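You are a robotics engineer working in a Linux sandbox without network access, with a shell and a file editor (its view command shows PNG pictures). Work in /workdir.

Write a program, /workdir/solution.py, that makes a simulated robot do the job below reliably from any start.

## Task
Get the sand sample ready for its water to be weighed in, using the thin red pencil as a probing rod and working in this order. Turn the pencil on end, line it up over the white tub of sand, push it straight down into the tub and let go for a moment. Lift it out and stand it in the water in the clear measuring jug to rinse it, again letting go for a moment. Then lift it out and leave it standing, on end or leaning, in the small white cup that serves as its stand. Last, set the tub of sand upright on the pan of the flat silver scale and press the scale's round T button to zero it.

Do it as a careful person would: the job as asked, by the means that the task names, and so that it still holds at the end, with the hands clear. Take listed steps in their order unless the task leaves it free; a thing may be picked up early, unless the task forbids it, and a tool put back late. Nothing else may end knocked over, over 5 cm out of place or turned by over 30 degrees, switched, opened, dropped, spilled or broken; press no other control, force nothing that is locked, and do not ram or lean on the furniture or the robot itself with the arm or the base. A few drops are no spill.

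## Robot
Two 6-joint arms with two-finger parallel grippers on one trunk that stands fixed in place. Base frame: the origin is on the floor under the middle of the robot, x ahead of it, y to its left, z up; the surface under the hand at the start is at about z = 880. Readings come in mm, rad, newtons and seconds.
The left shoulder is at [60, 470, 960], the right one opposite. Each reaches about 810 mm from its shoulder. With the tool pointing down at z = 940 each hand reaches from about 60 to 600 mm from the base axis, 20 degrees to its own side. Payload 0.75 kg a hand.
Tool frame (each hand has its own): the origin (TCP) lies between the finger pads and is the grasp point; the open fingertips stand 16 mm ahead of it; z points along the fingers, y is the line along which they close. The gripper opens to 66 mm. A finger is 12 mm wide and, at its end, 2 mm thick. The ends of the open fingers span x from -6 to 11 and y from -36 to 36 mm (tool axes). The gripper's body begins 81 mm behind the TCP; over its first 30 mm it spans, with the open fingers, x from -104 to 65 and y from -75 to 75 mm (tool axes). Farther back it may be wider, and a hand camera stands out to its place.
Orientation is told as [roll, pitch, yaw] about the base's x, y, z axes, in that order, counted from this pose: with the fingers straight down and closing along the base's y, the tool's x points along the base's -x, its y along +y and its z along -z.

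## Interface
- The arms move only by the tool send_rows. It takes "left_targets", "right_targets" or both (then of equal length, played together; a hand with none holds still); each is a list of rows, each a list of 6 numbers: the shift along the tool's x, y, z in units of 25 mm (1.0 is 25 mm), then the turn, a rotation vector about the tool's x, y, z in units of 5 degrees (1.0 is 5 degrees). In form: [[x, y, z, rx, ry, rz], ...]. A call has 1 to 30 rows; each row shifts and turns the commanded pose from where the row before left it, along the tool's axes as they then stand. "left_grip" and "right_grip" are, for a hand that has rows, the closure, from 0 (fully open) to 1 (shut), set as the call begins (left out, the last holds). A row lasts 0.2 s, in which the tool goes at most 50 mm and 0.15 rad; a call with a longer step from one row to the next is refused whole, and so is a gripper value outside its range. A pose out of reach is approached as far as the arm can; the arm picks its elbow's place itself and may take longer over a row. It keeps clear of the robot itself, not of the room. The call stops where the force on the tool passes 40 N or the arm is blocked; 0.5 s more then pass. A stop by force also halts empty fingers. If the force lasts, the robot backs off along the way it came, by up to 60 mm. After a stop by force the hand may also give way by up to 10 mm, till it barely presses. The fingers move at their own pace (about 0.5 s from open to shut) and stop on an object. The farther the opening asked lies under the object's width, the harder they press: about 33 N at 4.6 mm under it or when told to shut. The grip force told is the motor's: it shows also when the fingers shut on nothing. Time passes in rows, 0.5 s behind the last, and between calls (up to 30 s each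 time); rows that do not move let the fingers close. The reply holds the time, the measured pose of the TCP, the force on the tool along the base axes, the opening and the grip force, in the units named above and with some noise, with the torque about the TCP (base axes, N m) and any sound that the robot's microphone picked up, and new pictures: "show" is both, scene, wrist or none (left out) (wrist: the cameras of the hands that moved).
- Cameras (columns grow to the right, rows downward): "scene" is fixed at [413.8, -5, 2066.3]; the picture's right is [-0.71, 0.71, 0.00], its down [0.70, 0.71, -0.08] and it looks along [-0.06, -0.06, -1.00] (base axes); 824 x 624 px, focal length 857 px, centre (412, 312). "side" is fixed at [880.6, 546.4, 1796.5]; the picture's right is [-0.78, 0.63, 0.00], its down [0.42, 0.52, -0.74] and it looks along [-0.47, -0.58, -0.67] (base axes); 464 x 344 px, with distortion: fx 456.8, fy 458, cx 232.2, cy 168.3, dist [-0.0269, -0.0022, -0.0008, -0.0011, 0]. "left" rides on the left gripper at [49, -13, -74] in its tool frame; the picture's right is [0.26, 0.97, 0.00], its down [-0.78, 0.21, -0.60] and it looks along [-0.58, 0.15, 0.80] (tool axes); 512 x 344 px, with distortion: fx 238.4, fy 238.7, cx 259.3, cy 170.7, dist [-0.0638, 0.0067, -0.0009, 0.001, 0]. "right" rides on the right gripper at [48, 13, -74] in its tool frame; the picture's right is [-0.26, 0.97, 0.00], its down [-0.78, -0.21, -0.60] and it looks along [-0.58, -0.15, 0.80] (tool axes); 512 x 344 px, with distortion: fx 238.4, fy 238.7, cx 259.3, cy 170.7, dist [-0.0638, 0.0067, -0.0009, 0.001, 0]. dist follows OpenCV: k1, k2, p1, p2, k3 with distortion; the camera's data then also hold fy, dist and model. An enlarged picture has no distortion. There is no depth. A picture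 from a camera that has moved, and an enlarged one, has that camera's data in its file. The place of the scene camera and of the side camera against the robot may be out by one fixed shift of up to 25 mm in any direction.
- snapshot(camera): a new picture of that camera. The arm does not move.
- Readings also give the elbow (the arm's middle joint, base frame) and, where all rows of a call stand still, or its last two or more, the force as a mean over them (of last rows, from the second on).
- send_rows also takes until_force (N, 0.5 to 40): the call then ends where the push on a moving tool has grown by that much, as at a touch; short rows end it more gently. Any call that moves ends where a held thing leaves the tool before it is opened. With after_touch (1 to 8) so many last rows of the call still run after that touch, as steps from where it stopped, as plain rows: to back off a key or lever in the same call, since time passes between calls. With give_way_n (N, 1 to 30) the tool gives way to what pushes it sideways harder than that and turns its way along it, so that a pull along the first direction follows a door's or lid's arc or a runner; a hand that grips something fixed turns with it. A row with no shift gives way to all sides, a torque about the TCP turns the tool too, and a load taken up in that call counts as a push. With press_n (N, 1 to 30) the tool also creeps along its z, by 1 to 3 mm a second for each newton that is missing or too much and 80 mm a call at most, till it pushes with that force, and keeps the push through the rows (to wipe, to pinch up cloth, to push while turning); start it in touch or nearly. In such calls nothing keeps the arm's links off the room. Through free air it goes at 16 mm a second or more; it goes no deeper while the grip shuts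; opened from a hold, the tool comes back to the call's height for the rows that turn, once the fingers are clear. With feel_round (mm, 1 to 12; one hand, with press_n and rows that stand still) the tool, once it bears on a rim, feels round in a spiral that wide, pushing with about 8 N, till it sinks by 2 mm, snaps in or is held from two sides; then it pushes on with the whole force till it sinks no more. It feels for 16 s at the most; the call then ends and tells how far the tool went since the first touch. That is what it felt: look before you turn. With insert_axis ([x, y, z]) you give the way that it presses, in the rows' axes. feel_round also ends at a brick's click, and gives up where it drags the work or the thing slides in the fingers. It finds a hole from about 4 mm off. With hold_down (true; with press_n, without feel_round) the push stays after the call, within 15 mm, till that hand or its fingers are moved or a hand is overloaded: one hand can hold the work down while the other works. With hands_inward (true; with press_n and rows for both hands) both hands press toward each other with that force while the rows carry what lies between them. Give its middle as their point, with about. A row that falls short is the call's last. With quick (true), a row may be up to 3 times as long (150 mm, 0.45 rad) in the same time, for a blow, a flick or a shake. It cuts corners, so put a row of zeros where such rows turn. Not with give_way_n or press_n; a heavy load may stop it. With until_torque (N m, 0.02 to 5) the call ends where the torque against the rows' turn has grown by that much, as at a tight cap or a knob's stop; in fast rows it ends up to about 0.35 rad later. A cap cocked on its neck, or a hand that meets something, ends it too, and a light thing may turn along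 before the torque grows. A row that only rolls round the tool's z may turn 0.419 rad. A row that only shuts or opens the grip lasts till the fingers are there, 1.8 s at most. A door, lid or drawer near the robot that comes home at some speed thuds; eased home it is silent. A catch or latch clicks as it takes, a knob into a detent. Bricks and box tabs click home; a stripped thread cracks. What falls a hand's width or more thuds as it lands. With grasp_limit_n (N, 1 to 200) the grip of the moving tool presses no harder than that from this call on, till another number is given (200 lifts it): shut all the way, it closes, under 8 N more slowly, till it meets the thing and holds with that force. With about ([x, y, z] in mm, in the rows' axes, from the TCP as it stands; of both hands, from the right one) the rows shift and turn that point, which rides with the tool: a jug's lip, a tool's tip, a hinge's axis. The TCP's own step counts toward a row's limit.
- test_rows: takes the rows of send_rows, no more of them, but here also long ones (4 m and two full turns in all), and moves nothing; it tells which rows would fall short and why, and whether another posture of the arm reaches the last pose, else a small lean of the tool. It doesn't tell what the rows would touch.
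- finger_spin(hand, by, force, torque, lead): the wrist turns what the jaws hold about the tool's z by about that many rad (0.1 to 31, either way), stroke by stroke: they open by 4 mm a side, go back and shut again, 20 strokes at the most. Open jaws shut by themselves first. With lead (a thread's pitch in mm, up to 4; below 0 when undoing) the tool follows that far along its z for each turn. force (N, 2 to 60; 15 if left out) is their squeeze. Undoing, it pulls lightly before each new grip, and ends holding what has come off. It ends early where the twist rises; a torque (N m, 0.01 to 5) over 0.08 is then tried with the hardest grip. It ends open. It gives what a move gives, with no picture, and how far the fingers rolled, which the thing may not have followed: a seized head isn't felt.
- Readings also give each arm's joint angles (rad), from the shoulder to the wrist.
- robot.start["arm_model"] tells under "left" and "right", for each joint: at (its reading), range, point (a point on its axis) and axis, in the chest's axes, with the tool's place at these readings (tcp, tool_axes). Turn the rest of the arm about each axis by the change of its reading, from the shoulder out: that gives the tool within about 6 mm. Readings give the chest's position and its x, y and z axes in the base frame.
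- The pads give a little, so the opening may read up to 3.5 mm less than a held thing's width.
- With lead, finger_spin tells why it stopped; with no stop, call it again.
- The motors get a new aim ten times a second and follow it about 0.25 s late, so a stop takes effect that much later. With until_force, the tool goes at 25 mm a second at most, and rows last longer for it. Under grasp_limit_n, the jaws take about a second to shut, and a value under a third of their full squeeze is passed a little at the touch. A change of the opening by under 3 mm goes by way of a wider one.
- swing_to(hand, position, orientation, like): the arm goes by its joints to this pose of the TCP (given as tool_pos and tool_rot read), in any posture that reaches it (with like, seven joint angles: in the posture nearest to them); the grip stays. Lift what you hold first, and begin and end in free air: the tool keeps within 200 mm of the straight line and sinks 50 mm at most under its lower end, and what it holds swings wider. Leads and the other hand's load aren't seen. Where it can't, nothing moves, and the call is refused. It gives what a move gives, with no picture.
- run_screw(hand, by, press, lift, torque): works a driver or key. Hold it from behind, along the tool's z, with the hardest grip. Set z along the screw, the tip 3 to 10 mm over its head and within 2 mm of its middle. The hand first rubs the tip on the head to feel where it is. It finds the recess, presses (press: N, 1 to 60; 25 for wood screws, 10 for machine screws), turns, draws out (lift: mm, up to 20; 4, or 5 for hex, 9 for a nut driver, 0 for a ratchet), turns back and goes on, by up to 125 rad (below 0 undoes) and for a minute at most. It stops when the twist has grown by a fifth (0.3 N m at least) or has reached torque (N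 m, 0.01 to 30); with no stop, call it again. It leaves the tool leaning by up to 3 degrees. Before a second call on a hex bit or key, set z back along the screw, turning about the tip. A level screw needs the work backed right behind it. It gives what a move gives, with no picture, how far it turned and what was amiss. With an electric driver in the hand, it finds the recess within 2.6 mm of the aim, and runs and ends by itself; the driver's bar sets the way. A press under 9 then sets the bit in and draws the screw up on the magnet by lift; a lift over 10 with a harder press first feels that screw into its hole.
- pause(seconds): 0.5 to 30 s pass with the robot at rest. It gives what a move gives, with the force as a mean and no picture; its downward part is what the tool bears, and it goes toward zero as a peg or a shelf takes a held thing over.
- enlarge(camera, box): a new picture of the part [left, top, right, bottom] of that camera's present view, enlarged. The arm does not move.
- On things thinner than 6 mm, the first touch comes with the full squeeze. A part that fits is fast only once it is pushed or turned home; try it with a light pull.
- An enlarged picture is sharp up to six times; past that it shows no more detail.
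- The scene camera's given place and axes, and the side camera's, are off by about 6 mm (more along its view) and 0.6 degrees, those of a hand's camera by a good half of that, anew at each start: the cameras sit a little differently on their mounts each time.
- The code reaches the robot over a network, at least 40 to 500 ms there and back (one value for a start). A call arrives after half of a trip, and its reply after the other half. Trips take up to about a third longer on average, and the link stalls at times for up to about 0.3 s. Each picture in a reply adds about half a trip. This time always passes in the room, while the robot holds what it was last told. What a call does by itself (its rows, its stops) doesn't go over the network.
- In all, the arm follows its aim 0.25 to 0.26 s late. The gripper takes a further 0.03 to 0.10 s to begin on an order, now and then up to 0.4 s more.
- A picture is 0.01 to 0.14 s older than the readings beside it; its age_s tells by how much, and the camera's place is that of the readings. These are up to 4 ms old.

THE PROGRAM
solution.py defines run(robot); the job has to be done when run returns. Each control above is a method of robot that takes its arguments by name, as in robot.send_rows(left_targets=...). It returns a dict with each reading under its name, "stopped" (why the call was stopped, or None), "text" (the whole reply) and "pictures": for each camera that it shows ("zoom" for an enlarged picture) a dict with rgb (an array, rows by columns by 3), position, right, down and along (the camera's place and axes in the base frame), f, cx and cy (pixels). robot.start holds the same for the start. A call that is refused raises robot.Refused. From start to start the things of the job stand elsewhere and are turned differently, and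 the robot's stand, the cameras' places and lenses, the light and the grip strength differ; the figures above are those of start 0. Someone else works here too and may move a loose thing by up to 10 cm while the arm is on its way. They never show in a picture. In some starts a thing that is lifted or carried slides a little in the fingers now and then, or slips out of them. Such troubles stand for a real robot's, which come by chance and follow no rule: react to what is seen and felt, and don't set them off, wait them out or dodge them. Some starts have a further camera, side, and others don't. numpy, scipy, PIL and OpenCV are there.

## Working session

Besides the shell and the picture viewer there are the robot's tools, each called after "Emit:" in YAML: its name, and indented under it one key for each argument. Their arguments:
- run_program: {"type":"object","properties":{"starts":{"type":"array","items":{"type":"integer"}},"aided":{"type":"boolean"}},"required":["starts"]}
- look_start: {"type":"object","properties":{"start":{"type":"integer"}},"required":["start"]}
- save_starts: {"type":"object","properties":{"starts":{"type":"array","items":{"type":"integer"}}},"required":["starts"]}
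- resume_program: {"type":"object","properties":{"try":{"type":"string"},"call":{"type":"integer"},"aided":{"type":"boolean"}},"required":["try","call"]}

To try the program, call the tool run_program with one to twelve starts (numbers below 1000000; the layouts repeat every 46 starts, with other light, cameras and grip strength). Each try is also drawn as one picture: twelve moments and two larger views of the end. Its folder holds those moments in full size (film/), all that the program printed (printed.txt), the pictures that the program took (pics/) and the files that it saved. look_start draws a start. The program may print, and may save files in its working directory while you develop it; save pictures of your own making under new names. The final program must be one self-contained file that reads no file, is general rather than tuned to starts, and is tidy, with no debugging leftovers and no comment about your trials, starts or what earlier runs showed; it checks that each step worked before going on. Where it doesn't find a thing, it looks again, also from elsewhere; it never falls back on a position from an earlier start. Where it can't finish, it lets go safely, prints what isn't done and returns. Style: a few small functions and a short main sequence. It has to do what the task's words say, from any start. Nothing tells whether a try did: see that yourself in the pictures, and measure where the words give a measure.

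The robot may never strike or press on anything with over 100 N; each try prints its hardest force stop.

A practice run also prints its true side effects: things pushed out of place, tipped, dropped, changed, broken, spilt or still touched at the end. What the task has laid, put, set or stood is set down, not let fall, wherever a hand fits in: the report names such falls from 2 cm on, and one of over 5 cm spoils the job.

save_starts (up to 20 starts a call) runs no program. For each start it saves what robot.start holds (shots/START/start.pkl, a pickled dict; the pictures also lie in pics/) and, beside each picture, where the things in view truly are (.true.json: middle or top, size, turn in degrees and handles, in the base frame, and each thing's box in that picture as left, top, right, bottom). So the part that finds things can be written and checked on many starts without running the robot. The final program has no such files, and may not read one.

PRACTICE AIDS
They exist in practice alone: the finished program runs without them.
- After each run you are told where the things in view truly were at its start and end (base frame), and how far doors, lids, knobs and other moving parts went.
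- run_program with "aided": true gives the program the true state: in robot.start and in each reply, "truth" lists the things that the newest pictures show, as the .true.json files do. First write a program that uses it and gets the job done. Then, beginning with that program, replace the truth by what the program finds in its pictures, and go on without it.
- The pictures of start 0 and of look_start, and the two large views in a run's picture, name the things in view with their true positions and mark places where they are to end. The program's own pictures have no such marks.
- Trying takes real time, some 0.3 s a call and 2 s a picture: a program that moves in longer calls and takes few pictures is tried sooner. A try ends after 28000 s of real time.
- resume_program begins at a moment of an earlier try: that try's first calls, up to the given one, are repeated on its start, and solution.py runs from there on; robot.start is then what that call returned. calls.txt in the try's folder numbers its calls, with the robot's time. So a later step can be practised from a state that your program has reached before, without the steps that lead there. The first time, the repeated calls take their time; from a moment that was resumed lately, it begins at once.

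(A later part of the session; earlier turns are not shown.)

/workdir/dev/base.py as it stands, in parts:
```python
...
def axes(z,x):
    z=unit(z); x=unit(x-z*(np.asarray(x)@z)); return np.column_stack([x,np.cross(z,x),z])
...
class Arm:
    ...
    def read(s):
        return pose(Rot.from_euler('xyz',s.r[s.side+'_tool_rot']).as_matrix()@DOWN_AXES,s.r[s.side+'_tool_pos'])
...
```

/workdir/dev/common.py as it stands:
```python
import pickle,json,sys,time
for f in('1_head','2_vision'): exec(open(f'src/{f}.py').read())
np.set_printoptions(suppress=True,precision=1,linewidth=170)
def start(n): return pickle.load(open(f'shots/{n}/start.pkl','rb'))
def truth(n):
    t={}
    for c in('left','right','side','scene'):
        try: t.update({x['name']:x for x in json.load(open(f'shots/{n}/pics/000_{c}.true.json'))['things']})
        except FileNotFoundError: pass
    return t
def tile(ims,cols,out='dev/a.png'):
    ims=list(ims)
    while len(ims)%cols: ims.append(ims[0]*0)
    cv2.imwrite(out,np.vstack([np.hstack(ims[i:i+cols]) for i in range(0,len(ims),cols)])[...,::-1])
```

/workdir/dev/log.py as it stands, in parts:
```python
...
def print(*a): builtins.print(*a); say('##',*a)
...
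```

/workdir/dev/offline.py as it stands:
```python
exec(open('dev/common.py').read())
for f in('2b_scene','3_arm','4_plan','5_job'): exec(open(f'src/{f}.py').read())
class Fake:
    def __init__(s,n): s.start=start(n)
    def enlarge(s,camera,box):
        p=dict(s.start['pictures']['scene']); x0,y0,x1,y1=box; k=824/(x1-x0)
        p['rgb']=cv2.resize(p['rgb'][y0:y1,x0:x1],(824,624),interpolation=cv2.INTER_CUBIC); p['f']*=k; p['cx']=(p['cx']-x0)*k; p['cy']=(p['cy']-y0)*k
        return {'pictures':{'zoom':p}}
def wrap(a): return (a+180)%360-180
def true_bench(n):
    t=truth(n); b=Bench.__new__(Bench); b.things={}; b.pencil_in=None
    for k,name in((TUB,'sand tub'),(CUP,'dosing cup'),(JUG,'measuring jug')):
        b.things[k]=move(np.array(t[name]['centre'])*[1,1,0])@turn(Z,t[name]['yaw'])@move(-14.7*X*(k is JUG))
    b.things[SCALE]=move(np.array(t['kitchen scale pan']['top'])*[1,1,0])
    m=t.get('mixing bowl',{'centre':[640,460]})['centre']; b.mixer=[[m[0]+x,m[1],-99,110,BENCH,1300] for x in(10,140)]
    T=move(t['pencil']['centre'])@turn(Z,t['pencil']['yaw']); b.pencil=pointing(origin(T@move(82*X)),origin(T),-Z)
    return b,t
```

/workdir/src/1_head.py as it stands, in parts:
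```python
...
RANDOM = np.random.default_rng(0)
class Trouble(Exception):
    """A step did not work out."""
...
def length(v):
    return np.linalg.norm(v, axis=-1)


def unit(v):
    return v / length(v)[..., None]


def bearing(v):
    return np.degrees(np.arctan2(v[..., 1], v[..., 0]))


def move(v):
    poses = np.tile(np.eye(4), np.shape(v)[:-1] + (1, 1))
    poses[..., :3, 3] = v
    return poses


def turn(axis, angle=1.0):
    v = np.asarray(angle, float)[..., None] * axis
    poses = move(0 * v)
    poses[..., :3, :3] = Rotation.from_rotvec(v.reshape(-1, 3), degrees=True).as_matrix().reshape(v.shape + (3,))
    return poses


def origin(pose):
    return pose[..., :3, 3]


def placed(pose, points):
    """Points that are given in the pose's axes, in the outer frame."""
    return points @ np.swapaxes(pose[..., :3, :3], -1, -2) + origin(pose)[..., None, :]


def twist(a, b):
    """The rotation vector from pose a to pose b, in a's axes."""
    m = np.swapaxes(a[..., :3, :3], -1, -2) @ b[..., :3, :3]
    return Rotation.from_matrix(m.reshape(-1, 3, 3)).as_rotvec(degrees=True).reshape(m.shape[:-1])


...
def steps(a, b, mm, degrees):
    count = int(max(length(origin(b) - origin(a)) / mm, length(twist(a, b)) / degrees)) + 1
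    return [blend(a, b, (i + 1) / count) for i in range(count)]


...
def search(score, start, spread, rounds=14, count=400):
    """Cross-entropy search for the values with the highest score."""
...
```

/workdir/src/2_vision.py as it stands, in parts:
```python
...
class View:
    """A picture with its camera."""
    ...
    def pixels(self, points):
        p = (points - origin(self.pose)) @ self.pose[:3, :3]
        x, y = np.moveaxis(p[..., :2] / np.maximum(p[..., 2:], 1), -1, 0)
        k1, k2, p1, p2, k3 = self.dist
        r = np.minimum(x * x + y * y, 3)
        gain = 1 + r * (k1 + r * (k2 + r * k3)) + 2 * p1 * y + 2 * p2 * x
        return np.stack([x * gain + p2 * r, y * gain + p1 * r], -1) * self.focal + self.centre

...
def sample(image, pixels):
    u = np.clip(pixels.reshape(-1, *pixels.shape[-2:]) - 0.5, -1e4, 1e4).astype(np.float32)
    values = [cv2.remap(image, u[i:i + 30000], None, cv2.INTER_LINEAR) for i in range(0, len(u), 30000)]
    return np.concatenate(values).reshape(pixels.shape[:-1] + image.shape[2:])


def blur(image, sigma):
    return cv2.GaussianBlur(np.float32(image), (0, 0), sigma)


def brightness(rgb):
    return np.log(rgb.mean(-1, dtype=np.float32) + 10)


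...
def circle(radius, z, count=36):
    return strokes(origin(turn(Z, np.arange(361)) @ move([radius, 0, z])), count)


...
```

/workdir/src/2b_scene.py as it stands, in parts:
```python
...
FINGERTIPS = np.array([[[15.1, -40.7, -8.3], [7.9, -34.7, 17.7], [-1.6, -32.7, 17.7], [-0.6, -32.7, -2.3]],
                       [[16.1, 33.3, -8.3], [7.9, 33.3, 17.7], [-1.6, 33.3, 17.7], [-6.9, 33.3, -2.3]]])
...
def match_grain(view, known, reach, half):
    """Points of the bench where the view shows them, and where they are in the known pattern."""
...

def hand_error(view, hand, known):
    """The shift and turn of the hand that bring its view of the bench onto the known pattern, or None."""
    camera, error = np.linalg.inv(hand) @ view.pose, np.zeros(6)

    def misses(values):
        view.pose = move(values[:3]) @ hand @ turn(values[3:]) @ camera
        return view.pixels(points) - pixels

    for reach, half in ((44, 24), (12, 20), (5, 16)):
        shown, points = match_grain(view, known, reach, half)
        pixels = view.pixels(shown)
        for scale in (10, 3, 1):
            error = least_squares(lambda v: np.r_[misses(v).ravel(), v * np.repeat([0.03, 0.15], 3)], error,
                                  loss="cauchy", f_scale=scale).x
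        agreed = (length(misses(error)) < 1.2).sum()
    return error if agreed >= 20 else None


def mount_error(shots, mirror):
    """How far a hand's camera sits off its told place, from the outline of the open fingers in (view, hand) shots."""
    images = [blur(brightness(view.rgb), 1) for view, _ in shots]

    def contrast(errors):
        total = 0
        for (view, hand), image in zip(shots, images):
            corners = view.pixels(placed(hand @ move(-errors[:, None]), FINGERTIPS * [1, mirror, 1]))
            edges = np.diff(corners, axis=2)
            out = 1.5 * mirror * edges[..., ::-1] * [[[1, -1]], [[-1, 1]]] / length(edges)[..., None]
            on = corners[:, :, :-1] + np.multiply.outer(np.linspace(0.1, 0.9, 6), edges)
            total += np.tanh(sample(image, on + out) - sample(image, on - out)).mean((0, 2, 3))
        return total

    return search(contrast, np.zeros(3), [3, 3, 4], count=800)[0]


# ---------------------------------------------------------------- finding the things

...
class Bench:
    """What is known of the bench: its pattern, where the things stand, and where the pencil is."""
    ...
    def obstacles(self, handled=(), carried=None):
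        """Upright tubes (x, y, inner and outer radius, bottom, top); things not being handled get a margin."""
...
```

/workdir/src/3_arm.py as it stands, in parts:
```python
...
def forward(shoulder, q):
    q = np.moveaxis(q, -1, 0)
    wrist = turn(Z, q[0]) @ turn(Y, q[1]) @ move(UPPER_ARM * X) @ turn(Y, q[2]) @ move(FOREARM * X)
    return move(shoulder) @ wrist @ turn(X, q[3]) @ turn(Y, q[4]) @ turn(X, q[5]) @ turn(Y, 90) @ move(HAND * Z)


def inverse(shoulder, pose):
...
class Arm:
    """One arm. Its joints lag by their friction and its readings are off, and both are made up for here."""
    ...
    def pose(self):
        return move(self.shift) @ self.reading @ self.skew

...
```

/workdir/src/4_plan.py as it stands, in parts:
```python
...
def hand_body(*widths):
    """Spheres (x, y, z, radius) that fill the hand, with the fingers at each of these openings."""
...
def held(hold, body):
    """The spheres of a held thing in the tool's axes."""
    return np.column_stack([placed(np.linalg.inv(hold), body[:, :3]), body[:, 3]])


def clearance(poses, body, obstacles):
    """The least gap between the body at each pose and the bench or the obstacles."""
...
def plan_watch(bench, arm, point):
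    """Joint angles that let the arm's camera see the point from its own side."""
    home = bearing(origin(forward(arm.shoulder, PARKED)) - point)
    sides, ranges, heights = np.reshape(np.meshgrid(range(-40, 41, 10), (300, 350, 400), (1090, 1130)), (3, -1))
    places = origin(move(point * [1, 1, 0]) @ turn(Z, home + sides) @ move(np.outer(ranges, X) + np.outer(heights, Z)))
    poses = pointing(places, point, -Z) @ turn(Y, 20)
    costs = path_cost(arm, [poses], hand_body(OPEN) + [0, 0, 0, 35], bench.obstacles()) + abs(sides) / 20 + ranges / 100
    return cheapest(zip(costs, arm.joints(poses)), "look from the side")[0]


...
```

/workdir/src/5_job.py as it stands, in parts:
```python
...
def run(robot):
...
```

View /workdir/dev/a.png

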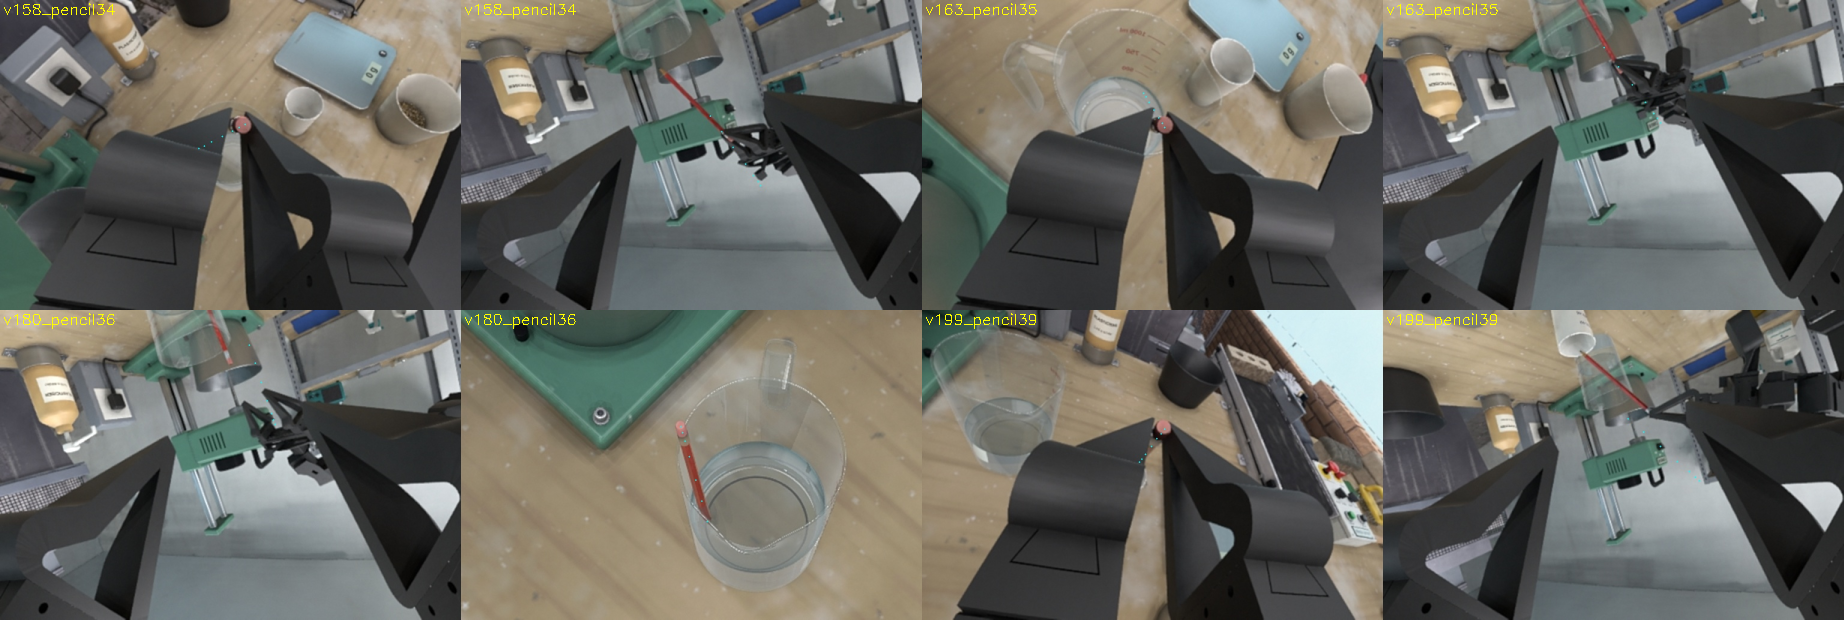

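```bash
cd /workdir; cat runs/021_start2/pics/051_left.json | head -c 700; echo; cat > dev/loc2.py <<'EOF'
exec(open('dev/offline.py').read())
import glob,re,os
def pic(f):
    d=json.load(open(f[:-4]+'.json')); d={k:np.array(v) if isinstance(v,list) else v for k,v in d.items()}; d['rgb']=cv2.imread(f)[...,::-1].copy(); return d
class Replay:
    def __init__(s,run):
        s.run=glob.glob(f'runs/{run}')[0]; n=int(s.run.split('start')[1]); s.start=start(n); s.z=sorted(glob.glob(s.run+'/pics/*_zoom.png'))
    def enlarge(s,camera,box): return {'pictures':{'zoom':pic(s.z.pop(0))}}
def load(run):
    r=Replay(run); b=Bench(r); arms={s:Arm(r,s) for s in('left','right')}
    mounts=[np.array(m.split(),float) for m in re.findall(r'mount \[(.*?)\]',open(r.run+'/out.txt').read())]; shots=[]
    for (s,a),m in zip(arms.items(),mounts):
        cam=np.linalg.inv(a.reading)@View(r.start['pictures'][s]).pose
        for f in sorted(glob.glob(f'{r.run}/pics/*_{s}.png')):
            k=int(os.path.basename(f)[:3])
            if k==0: continue
            v=View(pic(f)); shots.append((k,s,v,v.pose@np.linalg.inv(cam),move(m)@cam))
    return b,sorted(shots,key=lambda x:x[0])
EOF
cat > dev/l3.py <<'EOF'
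exec(open('dev/loc2.py').read())
b,shots=load(sys.argv[1]); base={}; ims=[]; seen={}
for k,s,v,rd,cam in shots:
    seen[s]=seen.get(s,0)+1
    if seen[s]<3: continue
    sh,sk=base.get(s,(np.zeros(3),np.eye(4))); H=move(sh)@rd@sk; v.pose=H@cam
    e=hand_error(v,H,b.pattern)
    if s not in base: base[s]=(e[:3],turn(e[3:]))
    shown,pts=match_grain(v,b.pattern,5,16); d=length(v.pixels(shown)-v.pixels(pts)) if len(pts) else np.zeros(0)
    print(k,s[0],'tilt %.0f'%np.degrees(np.arccos(-H[2,2])),e,len(pts),(d<1.2).sum(),'range',np.percentile(length(pts-origin(v.pose)),[0,50,100]).round() if len(pts) else '')
    if k in eval(sys.argv[2]):
        im=v.rgb.copy()
        for p,x in zip(v.pixels(pts),d): cv2.circle(im,tuple(int(c) for c in p),2,(0,255,0) if x<1.2 else (255,0,0),-1)
        ims.append(im)
if ims: tile(ims,3)
EOF
python3 dev/l3.py 021_start2 "(51,53,69,92,94,115,127,158,183)"
```

```text
{"position": [272.0, 169.6, 1043.7], "right": [0.9229, 0.3825, -0.0451], "down": [0.3363, -0.7431, 0.5785], "along": [0.1878, -0.5491, -0.8144], "f": 238.4, "cx": 259.3, "cy": 170.7, "fy": 238.7, "dist": [-0.0638, 0.0067, -0.0009, 0.001, 0], "model": "radial", "age_s": 0.102}
14 l tilt 0 [ 15.6 -21.6  -2.1  -2.8  -1.8   0.2] 438 409 range [305. 370. 559.]
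22 r tilt 0 [ 17.  -21.2   1.   -2.2   2.9  -1.1] 383 317 range [311. 364. 560.]
33 l tilt 1 [ 0.9 -3.3 -1.1 -0.5  1.6  0.7] 287 242 range [170. 386. 555.]
36 l tilt 1 [ 1.1 -2.8 -1.  -0.4  1.6  1.2] 115 92 range [126. 249. 421.]
51 l tilt 1 [ 1.5 -2.1 -0.4 -0.5  2.1  1. ] 175 146 range [168. 240. 560.]
54 l tilt 2 [ 1.2 -1.8 -0.9 -0.5  1.9  1.4] 62 53 range [122. 174. 441.]
65 l tilt 91 None 0 0 range 
68 r tilt 47 [ 9.4 34.2 10.8  2.5  1.6  1. ] 47 22 range [348. 418. 555.]
88 r tilt 47 None 33 12 range [321. 403. 550.]
102 r tilt 12 [ 3.4 -7.3 -3.6  1.8  0.5  1.5] 278 258 range [164. 375. 558.]
107 r tilt 13 [ 4.2 -8.  -3.4  1.8  0.4  1.8] 134 120 range [139. 336. 556.]
116 r tilt 77 [ 43.4 -12.9  -1.2   8.1   2.8   2.6] 105 60 range [362. 519. 558.]
118 l tilt 50 [-2.7  0.7 -4.   0.5  4.2  1.5] 211 193 range [317. 398. 558.]
135 l tilt 52 [-2.9  0.9 -4.4  0.6  4.2  1.6] 188 171 range [331. 404. 560.]
143 l tilt 81 [-11.5  -2.7  -8.1   1.7  -0.8   2. ] 157 145 range [219. 502. 559.]
157 l tilt 70 [-8.2 -1.4 -6.3  3.3 -0.4  2.5] 210 197 range [238. 487. 559.]
171 l tilt 72 [-9.3 -1.7 -6.8  2.5 -0.8  2.3] 210 197 range [233. 486. 561.]
178 l tilt 71 [-9.1 -1.1 -7.8  2.6 -0.6  2.3] 202 183 range [215. 498. 560.]
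189 l tilt 53 [-5.   1.9 -2.   4.9  0.3  1.8] 272 258 range [412. 503. 560.]
192 r tilt 60 [-1.4  5.6 -3.4  0.2 -1.8  2. ] 35 35 range [522. 543. 559.]
196 l tilt 51 [-5.4  1.4 -3.3  4.9  0.1  1.8] 253 223 range [287. 379. 551.]
197 r tilt 61 [-0.3  7.3 -1.   0.3 -1.5  2.3] 29 29 range [528. 546. 558.]
211 r tilt 61 [ 0.1  6.2 -2.2  0.2 -1.7  2.2] 30 30 range [526. 545. 559.]
219 l tilt 48 [-4.2 -4.5  8.2  1.6  4.8  1.6] 379 337 range [320. 382. 560.]
227 l tilt 41 [-2.9 -3.7  7.3  1.8  4.7  1.7] 335 317 range [279. 368. 558.]
235 l tilt 71 [-9.1 -9.6  6.   0.6  3.7  2.2] 262 237 range [319. 483. 560.]
237 r tilt 51 [ 1.5  1.3 -0.2 -0.9 -2.3  1.7] 103 102 range [475. 529. 559.]
247 l tilt 72 [-8.7 -9.8  6.8  0.6  3.6  2.1] 247 227 range [320. 479. 560.]
249 r tilt 51 [ 1.8  0.4 -0.6 -1.  -2.4  1.7] 108 107 range [475. 527. 559.]
260 l tilt 72 [-8.8 -9.6  6.6  0.6  3.7  2.1] 240 219 range [321. 480. 559.]
262 r tilt 51 [ 1.5  1.5 -0.4 -0.9 -2.3  1.7] 112 110 range [467. 527. 559.]
272 l tilt 72 [-8.8 -9.7  6.7  0.6  3.7  2.1] 242 218 range [319. 479. 559.]
275 r tilt 51 [ 1.7  1.  -0.4 -1.  -2.3  1.7] 108 107 range [476. 528. 559.]
```

View /workdir/dev/a.png

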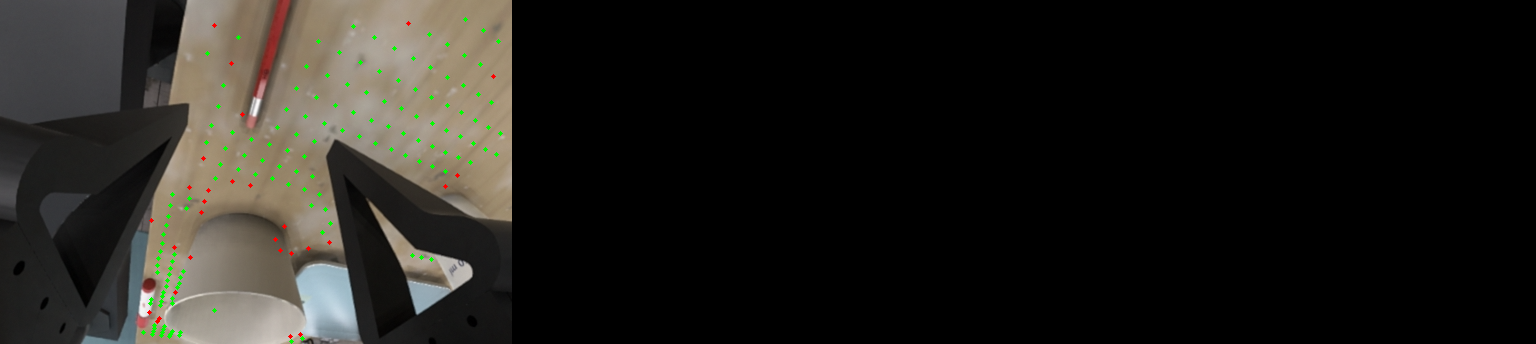

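```bash
cd /workdir; cat > dev/l4.py <<'EOF'
exec(open('dev/loc2.py').read())
out={}
for run in sys.argv[1:]:
    b,shots=load(run); base={}; seen={}; rows=[]
    for k,s,v,rd,cam in shots:
        seen[s]=seen.get(s,0)+1
        if seen[s]<3: continue
        sh,sk=base.get(s,(np.zeros(3),np.eye(4))); H=move(sh)@rd@sk; v.pose=H@cam
        e=hand_error(v,H,b.pattern)
        if e is None: continue
        if s not in base: base[s]=(e[:3],turn(e[3:]))
        shown,pts=match_grain(v,b.pattern,5,16); px=v.pixels(shown); ok=length(px-v.pixels(pts))<1.2
        rows.append(dict(k=k,s=s,rd=rd,cam=cam,true=v.pose@np.linalg.inv(cam),pts=pts[ok],px=px[ok],intr=(v.focal,v.centre,v.dist),near=length(pts[ok]-origin(v.pose)).min()))
    pickle.dump(rows,open(f'/tmp/looks_{run}.pkl','wb'))
EOF
(python3 dev/l4.py 021_start2 021_start1 020_start47 & python3 dev/l4.py 021_start9 021_start30; wait)
cat > dev/l5.py <<'EOF'
exec(open('dev/offline.py').read())
import glob
def grav(sh,q):
    "gravity levers about each joint, of the hand's mass"
    T=forward(sh,q); c=origin(T@move(-120*Z)); out=[]
    for i in range(6):
        d=np.zeros(6); d[i]=.1; out.append(-(origin(forward(sh,q+d)@move([-12,0,-120]))[2]-origin(T@move([-12,0,-120]))[2])/np.radians(.1))
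    return np.array(out)
for f in sorted(glob.glob('/tmp/looks_*.pkl')):
    rows=[r for r in pickle.load(open(f,'rb')) if len(r['pts'])>100 and r['near']<420]
    for s in('left','right'):
        R=[r for r in rows if r['s']==s]; sh=np.array([60,470*(1 if s=='left' else -1),960.])
        Q=np.array([inverse(sh,r['rd']) for r in R]); T=np.array([r['true'] for r in R]); Gv=np.array([grav(sh,q) for q in Q])
        res=[]
        for mode in(0,1,2):
            def f_(p):
                q=Q+p[6:12]+(Gv/[1,400,300,100,100,100]*p[12:18] if mode==1 else np.tanh(Gv/10)*p[12:18] if mode==2 else 0)
                P=move(p[:3]+[450,0,880])@turn(p[3:6])@move([-450,0,-880])@forward(sh,q)
                return np.c_[origin(P)-origin(T),3*twist(P,T)]
            r=least_squares(lambda p:np.r_[f_(p).ravel(),p*np.r_[[.05]*3,[2]*3,[.5]*12]],np.zeros(18),loss='soft_l1',f_scale=2); e=f_(r.x)
            res.append(f"m{mode} rms {np.sqrt((e[:,:3]**2).sum(1).mean()):.1f}mm {np.sqrt((e[:,3:]**2).sum(1).mean())/3:.1f}deg")
            if mode==0: p0=r.x
            if mode==1: p1=r.x
        print(f[11:-4],s,len(R),*res,'\n    ',p0[:12],'\n    ',p1)
EOF
python3 dev/l5.py
```

```text
020_start47 left 13 m0 rms 0.7mm 0.3deg m1 rms 0.6mm 0.3deg m2 rms 0.7mm 0.2deg 
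     [-5.5 -2.1  3.4  0.2 -0.3  0.  -0.1  0.5 -0.1  0.8 -0.1  2.4] 
     [-5.3 -2.2  3.4  0.1 -0.3  0.  -0.1  0.6  0.4  0.8 -0.1  2.4 -0.  -0.1 -0.5 -0.1  0.3  0.1]
020_start47 right 9 m0 rms 1.1mm 0.3deg m1 rms 0.8mm 0.3deg m2 rms 1.0mm 0.3deg 
     [-6.4 -1.2 -0.3  0.4  0.2 -0.   0.   0.3 -0.8 -0.2  0.5  3.3] 
     [-7.  -1.4 -1.1  0.4  0.4 -0.   0.   0.2 -1.6 -0.3  0.3  3.2 -0.  -0.   0.9 -0.3 -0.1  0. ]
021_start1 left 10 m0 rms 1.5mm 0.3deg m1 rms 1.5mm 0.3deg m2 rms 1.5mm 0.3deg 
     [ -1.4 -26.    1.3   0.1  -0.2   0.1   0.1   0.2   0.    0.9  -0.2   2.3] 
     [ -1.4 -26.2   0.6   0.1  -0.1   0.1   0.1  -0.1   0.2   1.   -0.2   2.3   0.    0.2  -0.1  -0.1  -0.1  -0.7]
021_start1 right 9 m0 rms 6.0mm 0.8deg m1 rms 5.7mm 0.8deg m2 rms 5.8mm 0.9deg 
     [  1.8 -25.4   2.3   0.4  -0.1   0.1   0.2   0.5  -0.6  -0.4   0.1   3.2] 
     [  2.1 -25.3   2.6   0.4  -0.1   0.1   0.3   0.4  -2.4  -0.4   0.    3.1   0.   -0.1   1.9  -0.2  -0.3   0. ]
021_start2 left 17 m0 rms 0.9mm 0.2deg m1 rms 0.9mm 0.2deg m2 rms 0.9mm 0.2deg 
     [  8.4 -23.1  -2.1   0.2  -0.3   0.   -0.3   0.1  -0.1   2.6  -1.2   0.4] 
     [  8.6 -23.1  -2.6   0.3  -0.3   0.   -0.3  -0.3  -0.8   2.6  -1.3   0.4  -0.    0.3   0.7  -0.1  -0.1   0.1]
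021_start2 right 3 m0 rms 0.2mm 0.1deg m1 rms 0.2mm 0.1deg m2 rms 0.2mm 0.1deg 
     [ 22.7 -19.8   4.2  -0.1   0.1   0.1  -1.    0.2   0.6   2.7   1.4  -1.4] 
     [ 23.  -19.2   5.   -0.    0.1   0.1  -0.9  -0.    0.4   2.6   1.4  -1.4   0.    0.2   0.4   0.3  -0.3  -0. ]
021_start30 left 7 m0 rms 1.3mm 0.2deg m1 rms 1.1mm 0.2deg m2 rms 1.1mm 0.2deg 
     [-7.3 17.1  4.3 -0.  -0.  -0.1 -0.5  0.8 -0.8  1.3 -1.6 -1.9] 
     [-6.8 16.5  4.4 -0.1 -0.  -0.1 -0.5  0.3 -0.1  1.4 -1.6 -1.9  0.   0.5 -0.6  0.   0.4 -0.2]
021_start30 right 8 m0 rms 1.1mm 0.2deg m1 rms 1.0mm 0.2deg m2 rms 1.1mm 0.2deg 
     [-0.2 13.8  0.3  0.1  0.3 -0.1 -0.1 -0.3 -0.1  0.1 -0.2 -2.7] 
     [ 0.2 13.7  0.7  0.1  0.2 -0.1 -0.1 -0.4  0.4  0.1 -0.2 -2.6  0.   0.1 -0.5  0.1  0.1 -0.1]
021_start9 left 8 m0 rms 1.7mm 0.4deg m1 rms 1.3mm 0.3deg m2 rms 1.7mm 0.4deg 
     [13.4  1.4  1.  -0.1  0.3 -0.1  0.3  0.1 -0.5 -0.7 -0.3 -2.7] 
     [11.7  0.2  0.8 -0.3  0.6 -0.   0.3  0.6  1.  -0.6 -0.1 -2.5 -0.  -0.3 -1.8  0.3 -0.  -0.3]
021_start9 right 9 m0 rms 1.0mm 0.2deg m1 rms 0.5mm 0.2deg m2 rms 0.9mm 0.2deg 
     [15.9  0.8  0.4  0.2  0.   0.  -0.6  0.1 -0.1  1.2  0.3 -2.7] 
     [14.1 -0.4 -3.7 -0.1  0.3  0.  -0.7  0.7 -1.3  1.2  0.3 -2.8  0.  -0.7  0.9 -0.7 -0.2  0. ]
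```

```bash
cd /workdir
python3 - <<'EOF'
p=open('src/2b_scene.py').read()
a=p.index("def hand_error("); b=p.index("def mount_error(")
p=p[:a]+p[b:]
open('src/2b_scene.py','w').write(p)
EOF
cat > src/3_arm.py <<'EOF'
# ---------------------------------------------------------------- arms

UPPER_ARM, FOREARM, HAND = 305.9, 300.0, 199.8
JOINT_RANGE = np.array([[-170, -170, 20, -172, 8, -172], [170, -10, 160, 172, 123, 172]])
LIKELY_ERRORS = np.array([25, 25, 8, 0.5, 0.5, 0.5, 0.6, 0.8, 0.8, 2, 1.5, 3])      # shift, turn, joint readings
PARKED = np.array([0., -105, 85, 0, 105, 0])
SIGHTINGS = np.array([[-35, -86, 67, 0, 109, -5], [-50, -90, 85, 45, 60, 110], [-15, -85, 80, -45, 65, -110]])
OPEN, AJAR = 66, 30


def forward(q):
    """The tool's pose from the shoulder, for these joint angles."""
    q = np.moveaxis(q, -1, 0)
    wrist = turn(Z, q[0]) @ turn(Y, q[1]) @ move(UPPER_ARM * X) @ turn(Y, q[2]) @ move(FOREARM * X)
    return wrist @ turn(X, q[3]) @ turn(Y, q[4]) @ turn(X, q[5]) @ turn(Y, 90) @ move(HAND * Z)


def inverse(pose):
    v = origin(pose @ move(-HAND * Z))
    span, rise = length(v), np.degrees(np.arctan2(v[..., 2], length(v[..., :2])))
    upper, fore = (np.degrees(np.arccos(np.clip((a * a + span ** 2 - b * b) / (2 * a * span), -1, 1)))
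                   for a, b in ((UPPER_ARM, FOREARM), (FOREARM, UPPER_ARM)))
    m = turn(Y, rise - fore) @ turn(Z, -bearing(v)) @ pose @ turn(Y, -90)
    wrist = np.degrees([np.arctan2(m[..., 1, 0], -m[..., 2, 0]), np.arccos(np.clip(m[..., 0, 0], -1, 1)),
                        np.arctan2(m[..., 0, 1], m[..., 0, 2])])
    return np.stack([bearing(v), -rise - upper, upper + fore, *wrist], -1)


def slack(q):
    """How far the joints are from their limits."""
    return np.minimum(q - JOINT_RANGE[0], JOINT_RANGE[1] - q).min(-1)


class Arm:
    """One arm. Its joints lag by their friction and its readings are off, and both are made up for here."""

    def __init__(self, robot, side):
        self.robot, self.side, self.reply = robot, side, robot.start
        self.shoulder = np.add(robot.start["arm_model"][side]["point"][1], robot.start["chest position"])
        self.camera = np.linalg.inv(self.reading) @ View(robot.start["pictures"][side]).pose
        self.errors, self.sights = np.zeros(12), []
        self.hold, self.load = None, np.zeros((0, 4))      # the tool in the held thing's axes, and that thing's body
        self.restart()

    def restart(self):
        self.command, self.q, self.resting = self.reading, self.angles, self.angles
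        self.way, self.trim = np.zeros(6), np.zeros(6)

    @property
    def reading(self):
        roll, pitch, yaw = np.degrees(self.reply[self.side + "_tool_rot"])
        return move(self.reply[self.side + "_tool_pos"]) @ turn(Z, yaw) @ turn(Y, pitch) @ turn(X, roll) @ turn(Y, 180)

    @property
    def angles(self):
        return inverse(move(-self.shoulder) @ self.reading)

    @property
    def width(self):
        return self.reply[self.side + "_gripper_width"]

    @property
    def pose(self):
        return self.pose_at(self.angles)

    @property
    def base(self):
        return move(self.shoulder + self.errors[:3]) @ turn(self.errors[3:6])

    def pose_at(self, q):
        return self.base @ forward(q + self.errors[6:])

    def joints(self, pose):
        return inverse(np.linalg.inv(self.base) @ pose) - self.errors[6:]

    def send(self, path, **options):
        rows = [[*origin(np.linalg.inv(a) @ b) / 25, *twist(a, b) / 5] for a, b in zip([self.command] + path, path)]
        for first in range(0, len(rows), 30):
            options[self.side + "_targets"] = np.array(rows[first:first + 30]).tolist()
            self.reply = self.robot.send_rows(**options)
            if self.reply["stopped"]:
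                self.restart()
                raise Trouble(f"the {self.side} arm stopped: {self.reply['stopped']}")
        self.command = path[-1]

    def lead(self, q):
        """How far each joint's command must lie ahead for the joint to get to q."""
        dragged = np.clip(self.resting, q - 0.09, q + 0.09)
        self.way = np.where(dragged == self.resting, self.way, np.sign(dragged - self.resting))
        self.resting = dragged
        hand = origin(forward(q) @ move(-0.7 * HAND * Z))
        lever = (length(hand[:2]) + 0.5 * UPPER_ARM * np.cos(np.radians(q[1]))) / 500
        friction, sag = np.array([[.19, .49 + .56 * lever, .4, .25, .23, .2], [0, 1.3 * lever - .37, .05, 0, .2, 0]])
        return friction * self.way - sag + self.trim

    def follow(self, route):
        path = [self.command]
        for self.q in route:
            path += steps(path[-1], move(self.shoulder) @ forward(self.q + self.lead(self.q)), 45, 8)
        self.send(path[1:])

    def line(self, goal, mm=12):
        route = self.joints(np.array(steps(self.pose_at(self.q), goal, mm, mm / 3)))
        if slack(route).min() < -2 or abs(np.diff(route, axis=0, prepend=[self.q])).max() > 30:
            raise Trouble(f"the {self.side} arm cannot reach there")
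        self.follow(route)

    def travel(self, goal, obstacles):
        """Swing to the goal's joint angles, by the shortest of many bent routes that keeps clear."""
        if abs(goal - self.q).max() < 0.1:
            return
        share = np.linspace(0, 1, int(abs(goal - self.q).max() / 6) + 6)[1:, None]
        bends = RANDOM.normal(size=(120, 1, 6)) * [8, 12, 12, 8, 12, 8] * np.linspace(0, 2, 120)[:, None, None]
        routes = self.q + share * (goal - self.q) + np.sin(share * np.pi) * bends
        gaps = clearance(self.pose_at(routes), np.vstack([hand_body(self.width), self.load]), obstacles)
        cost = (np.maximum(30 - gaps, 0) ** 2).mean(1) + length(bends[:, 0]) + 1e3 * (slack(routes).min(1) < -2)
        self.follow(routes[cost.argmin()])

    def settle(self, within=1.5):
        """Take out what error is left, in free air."""
        for _ in range(4):
            if length(origin(self.pose_at(self.q)) - origin(self.pose)) < within:
                break
            self.resting, error = self.angles, self.q - self.angles
            self.trim = np.clip(self.trim + 0.8 * error * (abs(error) > 0.06), -2, 2)
            self.follow([self.q])

    def ease(self):
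        """Stop pressing on whatever the hand has met."""
        self.resting, self.way = self.angles, np.zeros(6)
        self.follow([self.angles])

    def grip(self, width, seconds=0.8):
        self.send([self.command] * round(seconds / 0.2), **{self.side + "_grip": 1 - width / OPEN})

    def take(self, thing, body, thickness):
        """Shut the fingers on a thing that has this pose and this body in its own axes."""
        self.grip(0)
        if not 1 < self.width < thickness:
            raise Trouble(f"the {self.side} hand shut to {self.width} mm")
        self.carry(np.linalg.inv(thing) @ self.pose, body)

    def carry(self, hold, body):
        self.hold, self.load = hold, held(hold, body)

    def let_go(self, width=OPEN):
        self.hold, self.load = None, np.zeros((0, 4))
        self.grip(width, 0.6)

    def shot(self):
        self.send([self.command] * 2, show="wrist")
        return View(self.reply["pictures"][self.side]), self.angles

    def learn(self, bench, view, angles):
        """Fit the arm's errors to where this view, and those before it, show the pattern of the bench."""
        def misses(errors, scale):
            self.errors = errors
            seen = unit(placed(np.linalg.inv(self.pose_at(qs) @ self.camera), points))
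            pixels = view.focal[0] * (seen - rays)
            damped = pixels / (1 + (length(pixels)[..., None] / scale) ** 2) ** 0.4
            return np.r_[(damped * 0.7 ** np.arange(len(qs)).clip(0, 3)[:, None, None]).ravel(), errors / LIKELY_ERRORS]

        earlier = self.sights
        for reach, half, scale in ((44, 24, 6), (12, 20, 2), (5, 16, 1)):
            view.pose = self.pose_at(angles) @ self.camera
            shown, known = match_grain(view, bench.pattern, reach, half)
            if len(known) > 25:
                some = np.linspace(0, len(known) - 1, 80).astype(int)
                self.sights = [(angles, unit(placed(np.linalg.inv(view.pose), shown[some])), known[some])] + earlier
                qs, rays, points = map(np.array, zip(*self.sights))
                self.errors = least_squares(misses, self.errors, x_scale=LIKELY_ERRORS, args=[scale], max_nfev=15).x
        view.pose = self.pose_at(angles) @ self.camera
        return view

    def look(self, bench):
        return self.learn(bench, *self.shot())

    def sightings(self, bench):
        """Pictures of the bench from high up, in three postures."""
        mirror, shots = np.sign(self.shoulder[1]), []
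        for q in SIGHTINGS * [mirror, 1, 1, mirror, 1, mirror]:
            self.travel(q, bench.obstacles())
            shots.append(self.shot())
        self.travel(PARKED, bench.obstacles())
        return shots

    def calibrate(self, bench):
        """Find the camera on the hand by the open fingers, and the hand in the room by the bench."""
        shots = self.sightings(bench)
        self.camera = mount_camera([view for view, _ in shots], self.camera, np.sign(self.shoulder[1]))
        for shot in shots:
            self.learn(bench, *shot)


EOF
python3 - <<'EOF'
p=open('src/2b_scene.py').read()
a=p.index("def mount_error("); b=p.index("# ---------------------------------------------------------------- finding the things")
p=p[:a]+'''def mount_camera(views, camera, mirror):
    """The true place of a hand's camera on the tool, from the outline of the open fingers in its views."""
    def contrast(errors):
        corners = views[0].pixels(placed(hand @ move(-errors[:, None]), FINGERTIPS * [1, mirror, 1]))
        edges = np.diff(corners, axis=2)
        out = 1.5 * mirror * edges[..., ::-1] * [[[1, -1]], [[-1, 1]]] / length(edges)[..., None]
        on = corners[:, :, :-1] + np.multiply.outer(np.linspace(0.1, 0.9, 6), edges)
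        return sum(np.tanh(sample(image, on + out) - sample(image, on - out)).mean((0, 2, 3)) for image in images)

    hand, images = views[0].pose @ np.linalg.inv(camera), [blur(brightness(view.rgb), 1) for view in views]
    return move(search(contrast, np.zeros(3), [3, 3, 4], count=800)[0]) @ camera


'''+p[b:]
open('src/2b_scene.py','w').write(p)
p=open('src/4_plan.py').read()
p=p.replace("origin(forward(arm.shoulder, PARKED))","origin(arm.pose_at(PARKED))")
open('src/4_plan.py','w').write(p)
EOF
cat > dev/l6.py <<'EOF'
exec(open('dev/loc2.py').read())
for run in sys.argv[1:]:
    b,shots=load(run); single={r['k']:r for r in pickle.load(open(f'/tmp/looks_{run}.pkl','rb'))}; arms={s:Arm(b.robot,s) for s in('left','right')}; seen={}; out={'left':[],'right':[]}; t0=time.time()
    for k,s,v,rd,cam in shots:
        seen[s]=seen.get(s,0)+1; a=arms[s]; a.camera=cam; q=inverse(move(-a.shoulder)@rd)
        if seen[s]==2: continue
        pre=a.pose_at(q); a.learn(b,v,q); post=a.pose_at(q); r=single.get(k)
        d=lambda A,B:f"{length(origin(A)-origin(B)):.1f}/{length(twist(A,B)):.1f}"
        out[s].append(d(pre,post)+(f"({d(post,r['true'])})" if r and len(r['pts'])>100 else '(-)'))
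    for s in out: print(run,s,' '.join(out[s]),arms[s].errors,f'{time.time()-t0:.0f}s')
EOF
python3 dev/l6.py 021_start2 021_start1 > /tmp/a.txt & python3 dev/l6.py 021_start9 021_start30 >/tmp/b.txt; wait; cat /tmp/a.txt /tmp/b.txt
python3 - <<'EOF'
exec(open('/workdir/dev/offline.py').read())
for q in SIGHTINGS:
    T=move([60,470,960])@forward(q); C=T@move([49,-13,-74]); d=T[:3,:3]@[-.58,.15,.8]
    print(origin(T),'z',T[:3,2]*100,'x',T[:3,0]*100,'looks at',origin(C)+d*(880-C[2,3])/d[2],'low',(placed(T,hand_body(66)[:,:3])[:,2]-hand_body(66)[:,3]).min())
EOF
```

```text
021_start2 left 24.8/3.4(-) 0.6/0.1(0.3/0.1) 1.2/0.1(0.2/0.0) 0.4/0.1(-) 0.7/0.0(0.2/0.1) 0.6/0.1(-) 0.0/0.0(-) 1.8/0.5(1.5/0.2) 0.2/0.0(1.2/0.1) 1.8/0.7(0.3/0.0) 0.1/0.1(0.5/0.1) 0.5/0.0(0.6/0.1) 0.1/0.0(0.8/0.1) 1.3/0.1(2.0/0.2) 0.1/0.0(0.6/0.1) 0.2/0.1(1.4/0.2) 0.2/0.1(1.1/0.2) 0.3/0.1(1.7/0.2) 0.2/0.0(0.9/0.1) 0.0/0.0(1.2/0.2) 0.0/0.0(1.1/0.2) [  8.7 -23.4  -1.2  -0.   -0.4  -0.1  -0.2   0.3  -0.    2.7  -1.2   0.4] 41s
021_start2 right 25.3/3.8(-) 0.7/0.1(0.4/0.1) 2.0/1.2(-) 1.8/0.3(-) 7.0/0.6(0.3/0.1) 0.5/0.0(0.7/0.1) 4.7/1.9(-) 1.0/0.2(-) 0.3/0.0(-) 0.1/0.0(-) 0.3/0.0(1.5/0.2) 0.1/0.0(1.8/0.2) 0.2/0.0(1.1/0.2) 0.0/0.0(1.6/0.2) [ 27.9 -21.8   0.6  -0.2   0.1  -0.1  -0.1  -0.2  -0.    2.7   2.4  -0.9] 41s
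021_start1 left 23.5/2.3(-) 1.0/0.2(0.2/0.0) 0.8/0.3(0.2/0.1) 0.2/0.1(0.1/0.1) 0.9/0.3(5.3/0.7) 1.1/0.3(0.8/0.2) 0.2/0.1(0.5/0.1) 0.7/0.2(-) 0.7/0.1(-) 0.2/0.1(0.4/0.1) 0.2/0.0(0.4/0.1) 0.5/0.1(1.1/0.2) 0.6/0.1(0.5/0.1) [ -2.1 -26.4   1.    0.   -0.5   0.    0.1   0.4   0.    0.9  -0.2   2.2] 22s
021_start1 right 26.1/2.8(-) 1.2/0.0(0.1/0.0) 1.1/0.5(1.2/0.2) 0.4/0.1(0.5/0.1) 2.0/0.1(1.3/0.2) 0.3/0.0(1.6/0.2) 0.1/0.0(1.4/0.2) 0.5/0.0(18.8/2.5) 0.1/0.0(4.0/0.6) 0.7/0.5(0.7/0.2) 0.8/0.1(-) 1.1/0.2(-) 0.2/0.0(-) 0.6/0.0(-) 0.4/0.0(-) [  3.9 -28.    1.7   0.1  -0.1   0.2   0.3   0.4  -0.5  -0.3   0.    3.3] 22s
021_start9 left 16.8/3.1(-) 1.8/0.2(0.5/0.1) 3.1/0.5(0.5/0.2) 0.2/0.1(-) 0.3/0.5(-) 1.4/0.4(0.4/0.1) 0.8/0.2(1.9/0.3) 0.2/0.0(2.0/0.4) 2.6/0.4(-) 0.6/0.2(-) 0.5/0.1(2.9/0.5) 0.3/0.0(4.0/0.8) 1.8/0.2(-) 1.7/0.3(3.3/0.7) [14.5  1.8 -1.2  0.1  0.1  0.1  0.1 -0.2 -0.5 -0.9 -0.1 -2.8] 26s
021_start9 right 16.2/2.5(-) 1.2/0.0(0.5/0.1) 1.3/0.2(0.6/0.1) 0.4/0.1(0.5/0.1) 0.5/0.1(2.3/0.3) 0.4/0.1(2.1/0.3) 0.1/0.0(1.9/0.3) 0.1/0.1(1.5/0.2) 0.3/0.0(1.3/0.2) 2.1/0.4(0.7/0.2) 1.6/0.1(-) 1.0/0.2(-) [16.   0.1  0.5  0.1 -0.2 -0.2 -0.3  0.3 -0.   1.3  0.3 -2.6] 26s
021_start30 left 16.8/2.6(-) 2.1/0.1(0.6/0.1) 4.3/0.5(-) 0.8/0.2(-) 0.0/0.0(-) 2.6/0.7(0.9/0.1) 0.4/0.1(0.5/0.1) 3.3/0.2(-) 0.5/0.1(0.9/0.1) 2.5/0.7(3.2/0.5) 0.9/0.1(3.1/0.5) 0.3/0.1(2.9/0.4) [-5.  14.  -0.2  0.2  0.1 -0.2 -0.3 -0.5  0.1  1.3 -1.8 -2.1] 28s
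021_start30 right 12.9/2.6(-) 0.6/0.1(0.8/0.2) 1.6/0.6(0.4/0.1) 0.5/0.0(0.5/0.1) 1.7/0.3(1.4/0.2) 0.2/0.0(1.2/0.2) 0.1/0.0(0.9/0.1) 5.6/0.4(0.9/0.2) 0.5/0.1(-) 0.0/0.0(-) 2.2/0.1(0.7/0.1) 2.9/0.2(-) 1.3/0.1(-) 0.8/0.0(-) 0.6/0.1(-) 0.9/0.1(-) 0.8/0.1(-) 2.7/0.3(-) 1.1/0.3(-) 0.6/0.2(-) [-2.5 13.5  3.4  0.2  0.2 -0.1 -0.1  0.3 -0.4 -0.1 -0.2 -2.5] 28s
[ 309.8  295.1 1163. ] z [   0.   -0. -100.] x [-86.6  50.   -0. ] looks at [518.5 236.9 880. ] low 1145.0252893116271
[ 416.7  235.3 1178.9] z [ 82.4  -2.9 -56.6] x [56.2 17.6 80.8] looks at [527.3 144.  880. ] low 1134.8227110999385
[ 433.3  237.4 1170.7] z [ 29.5 -74.2 -60.2] x [  8.8 -60.6  79.1] looks at [444.6 154.4 880. ] low 1132.1096080677596
```

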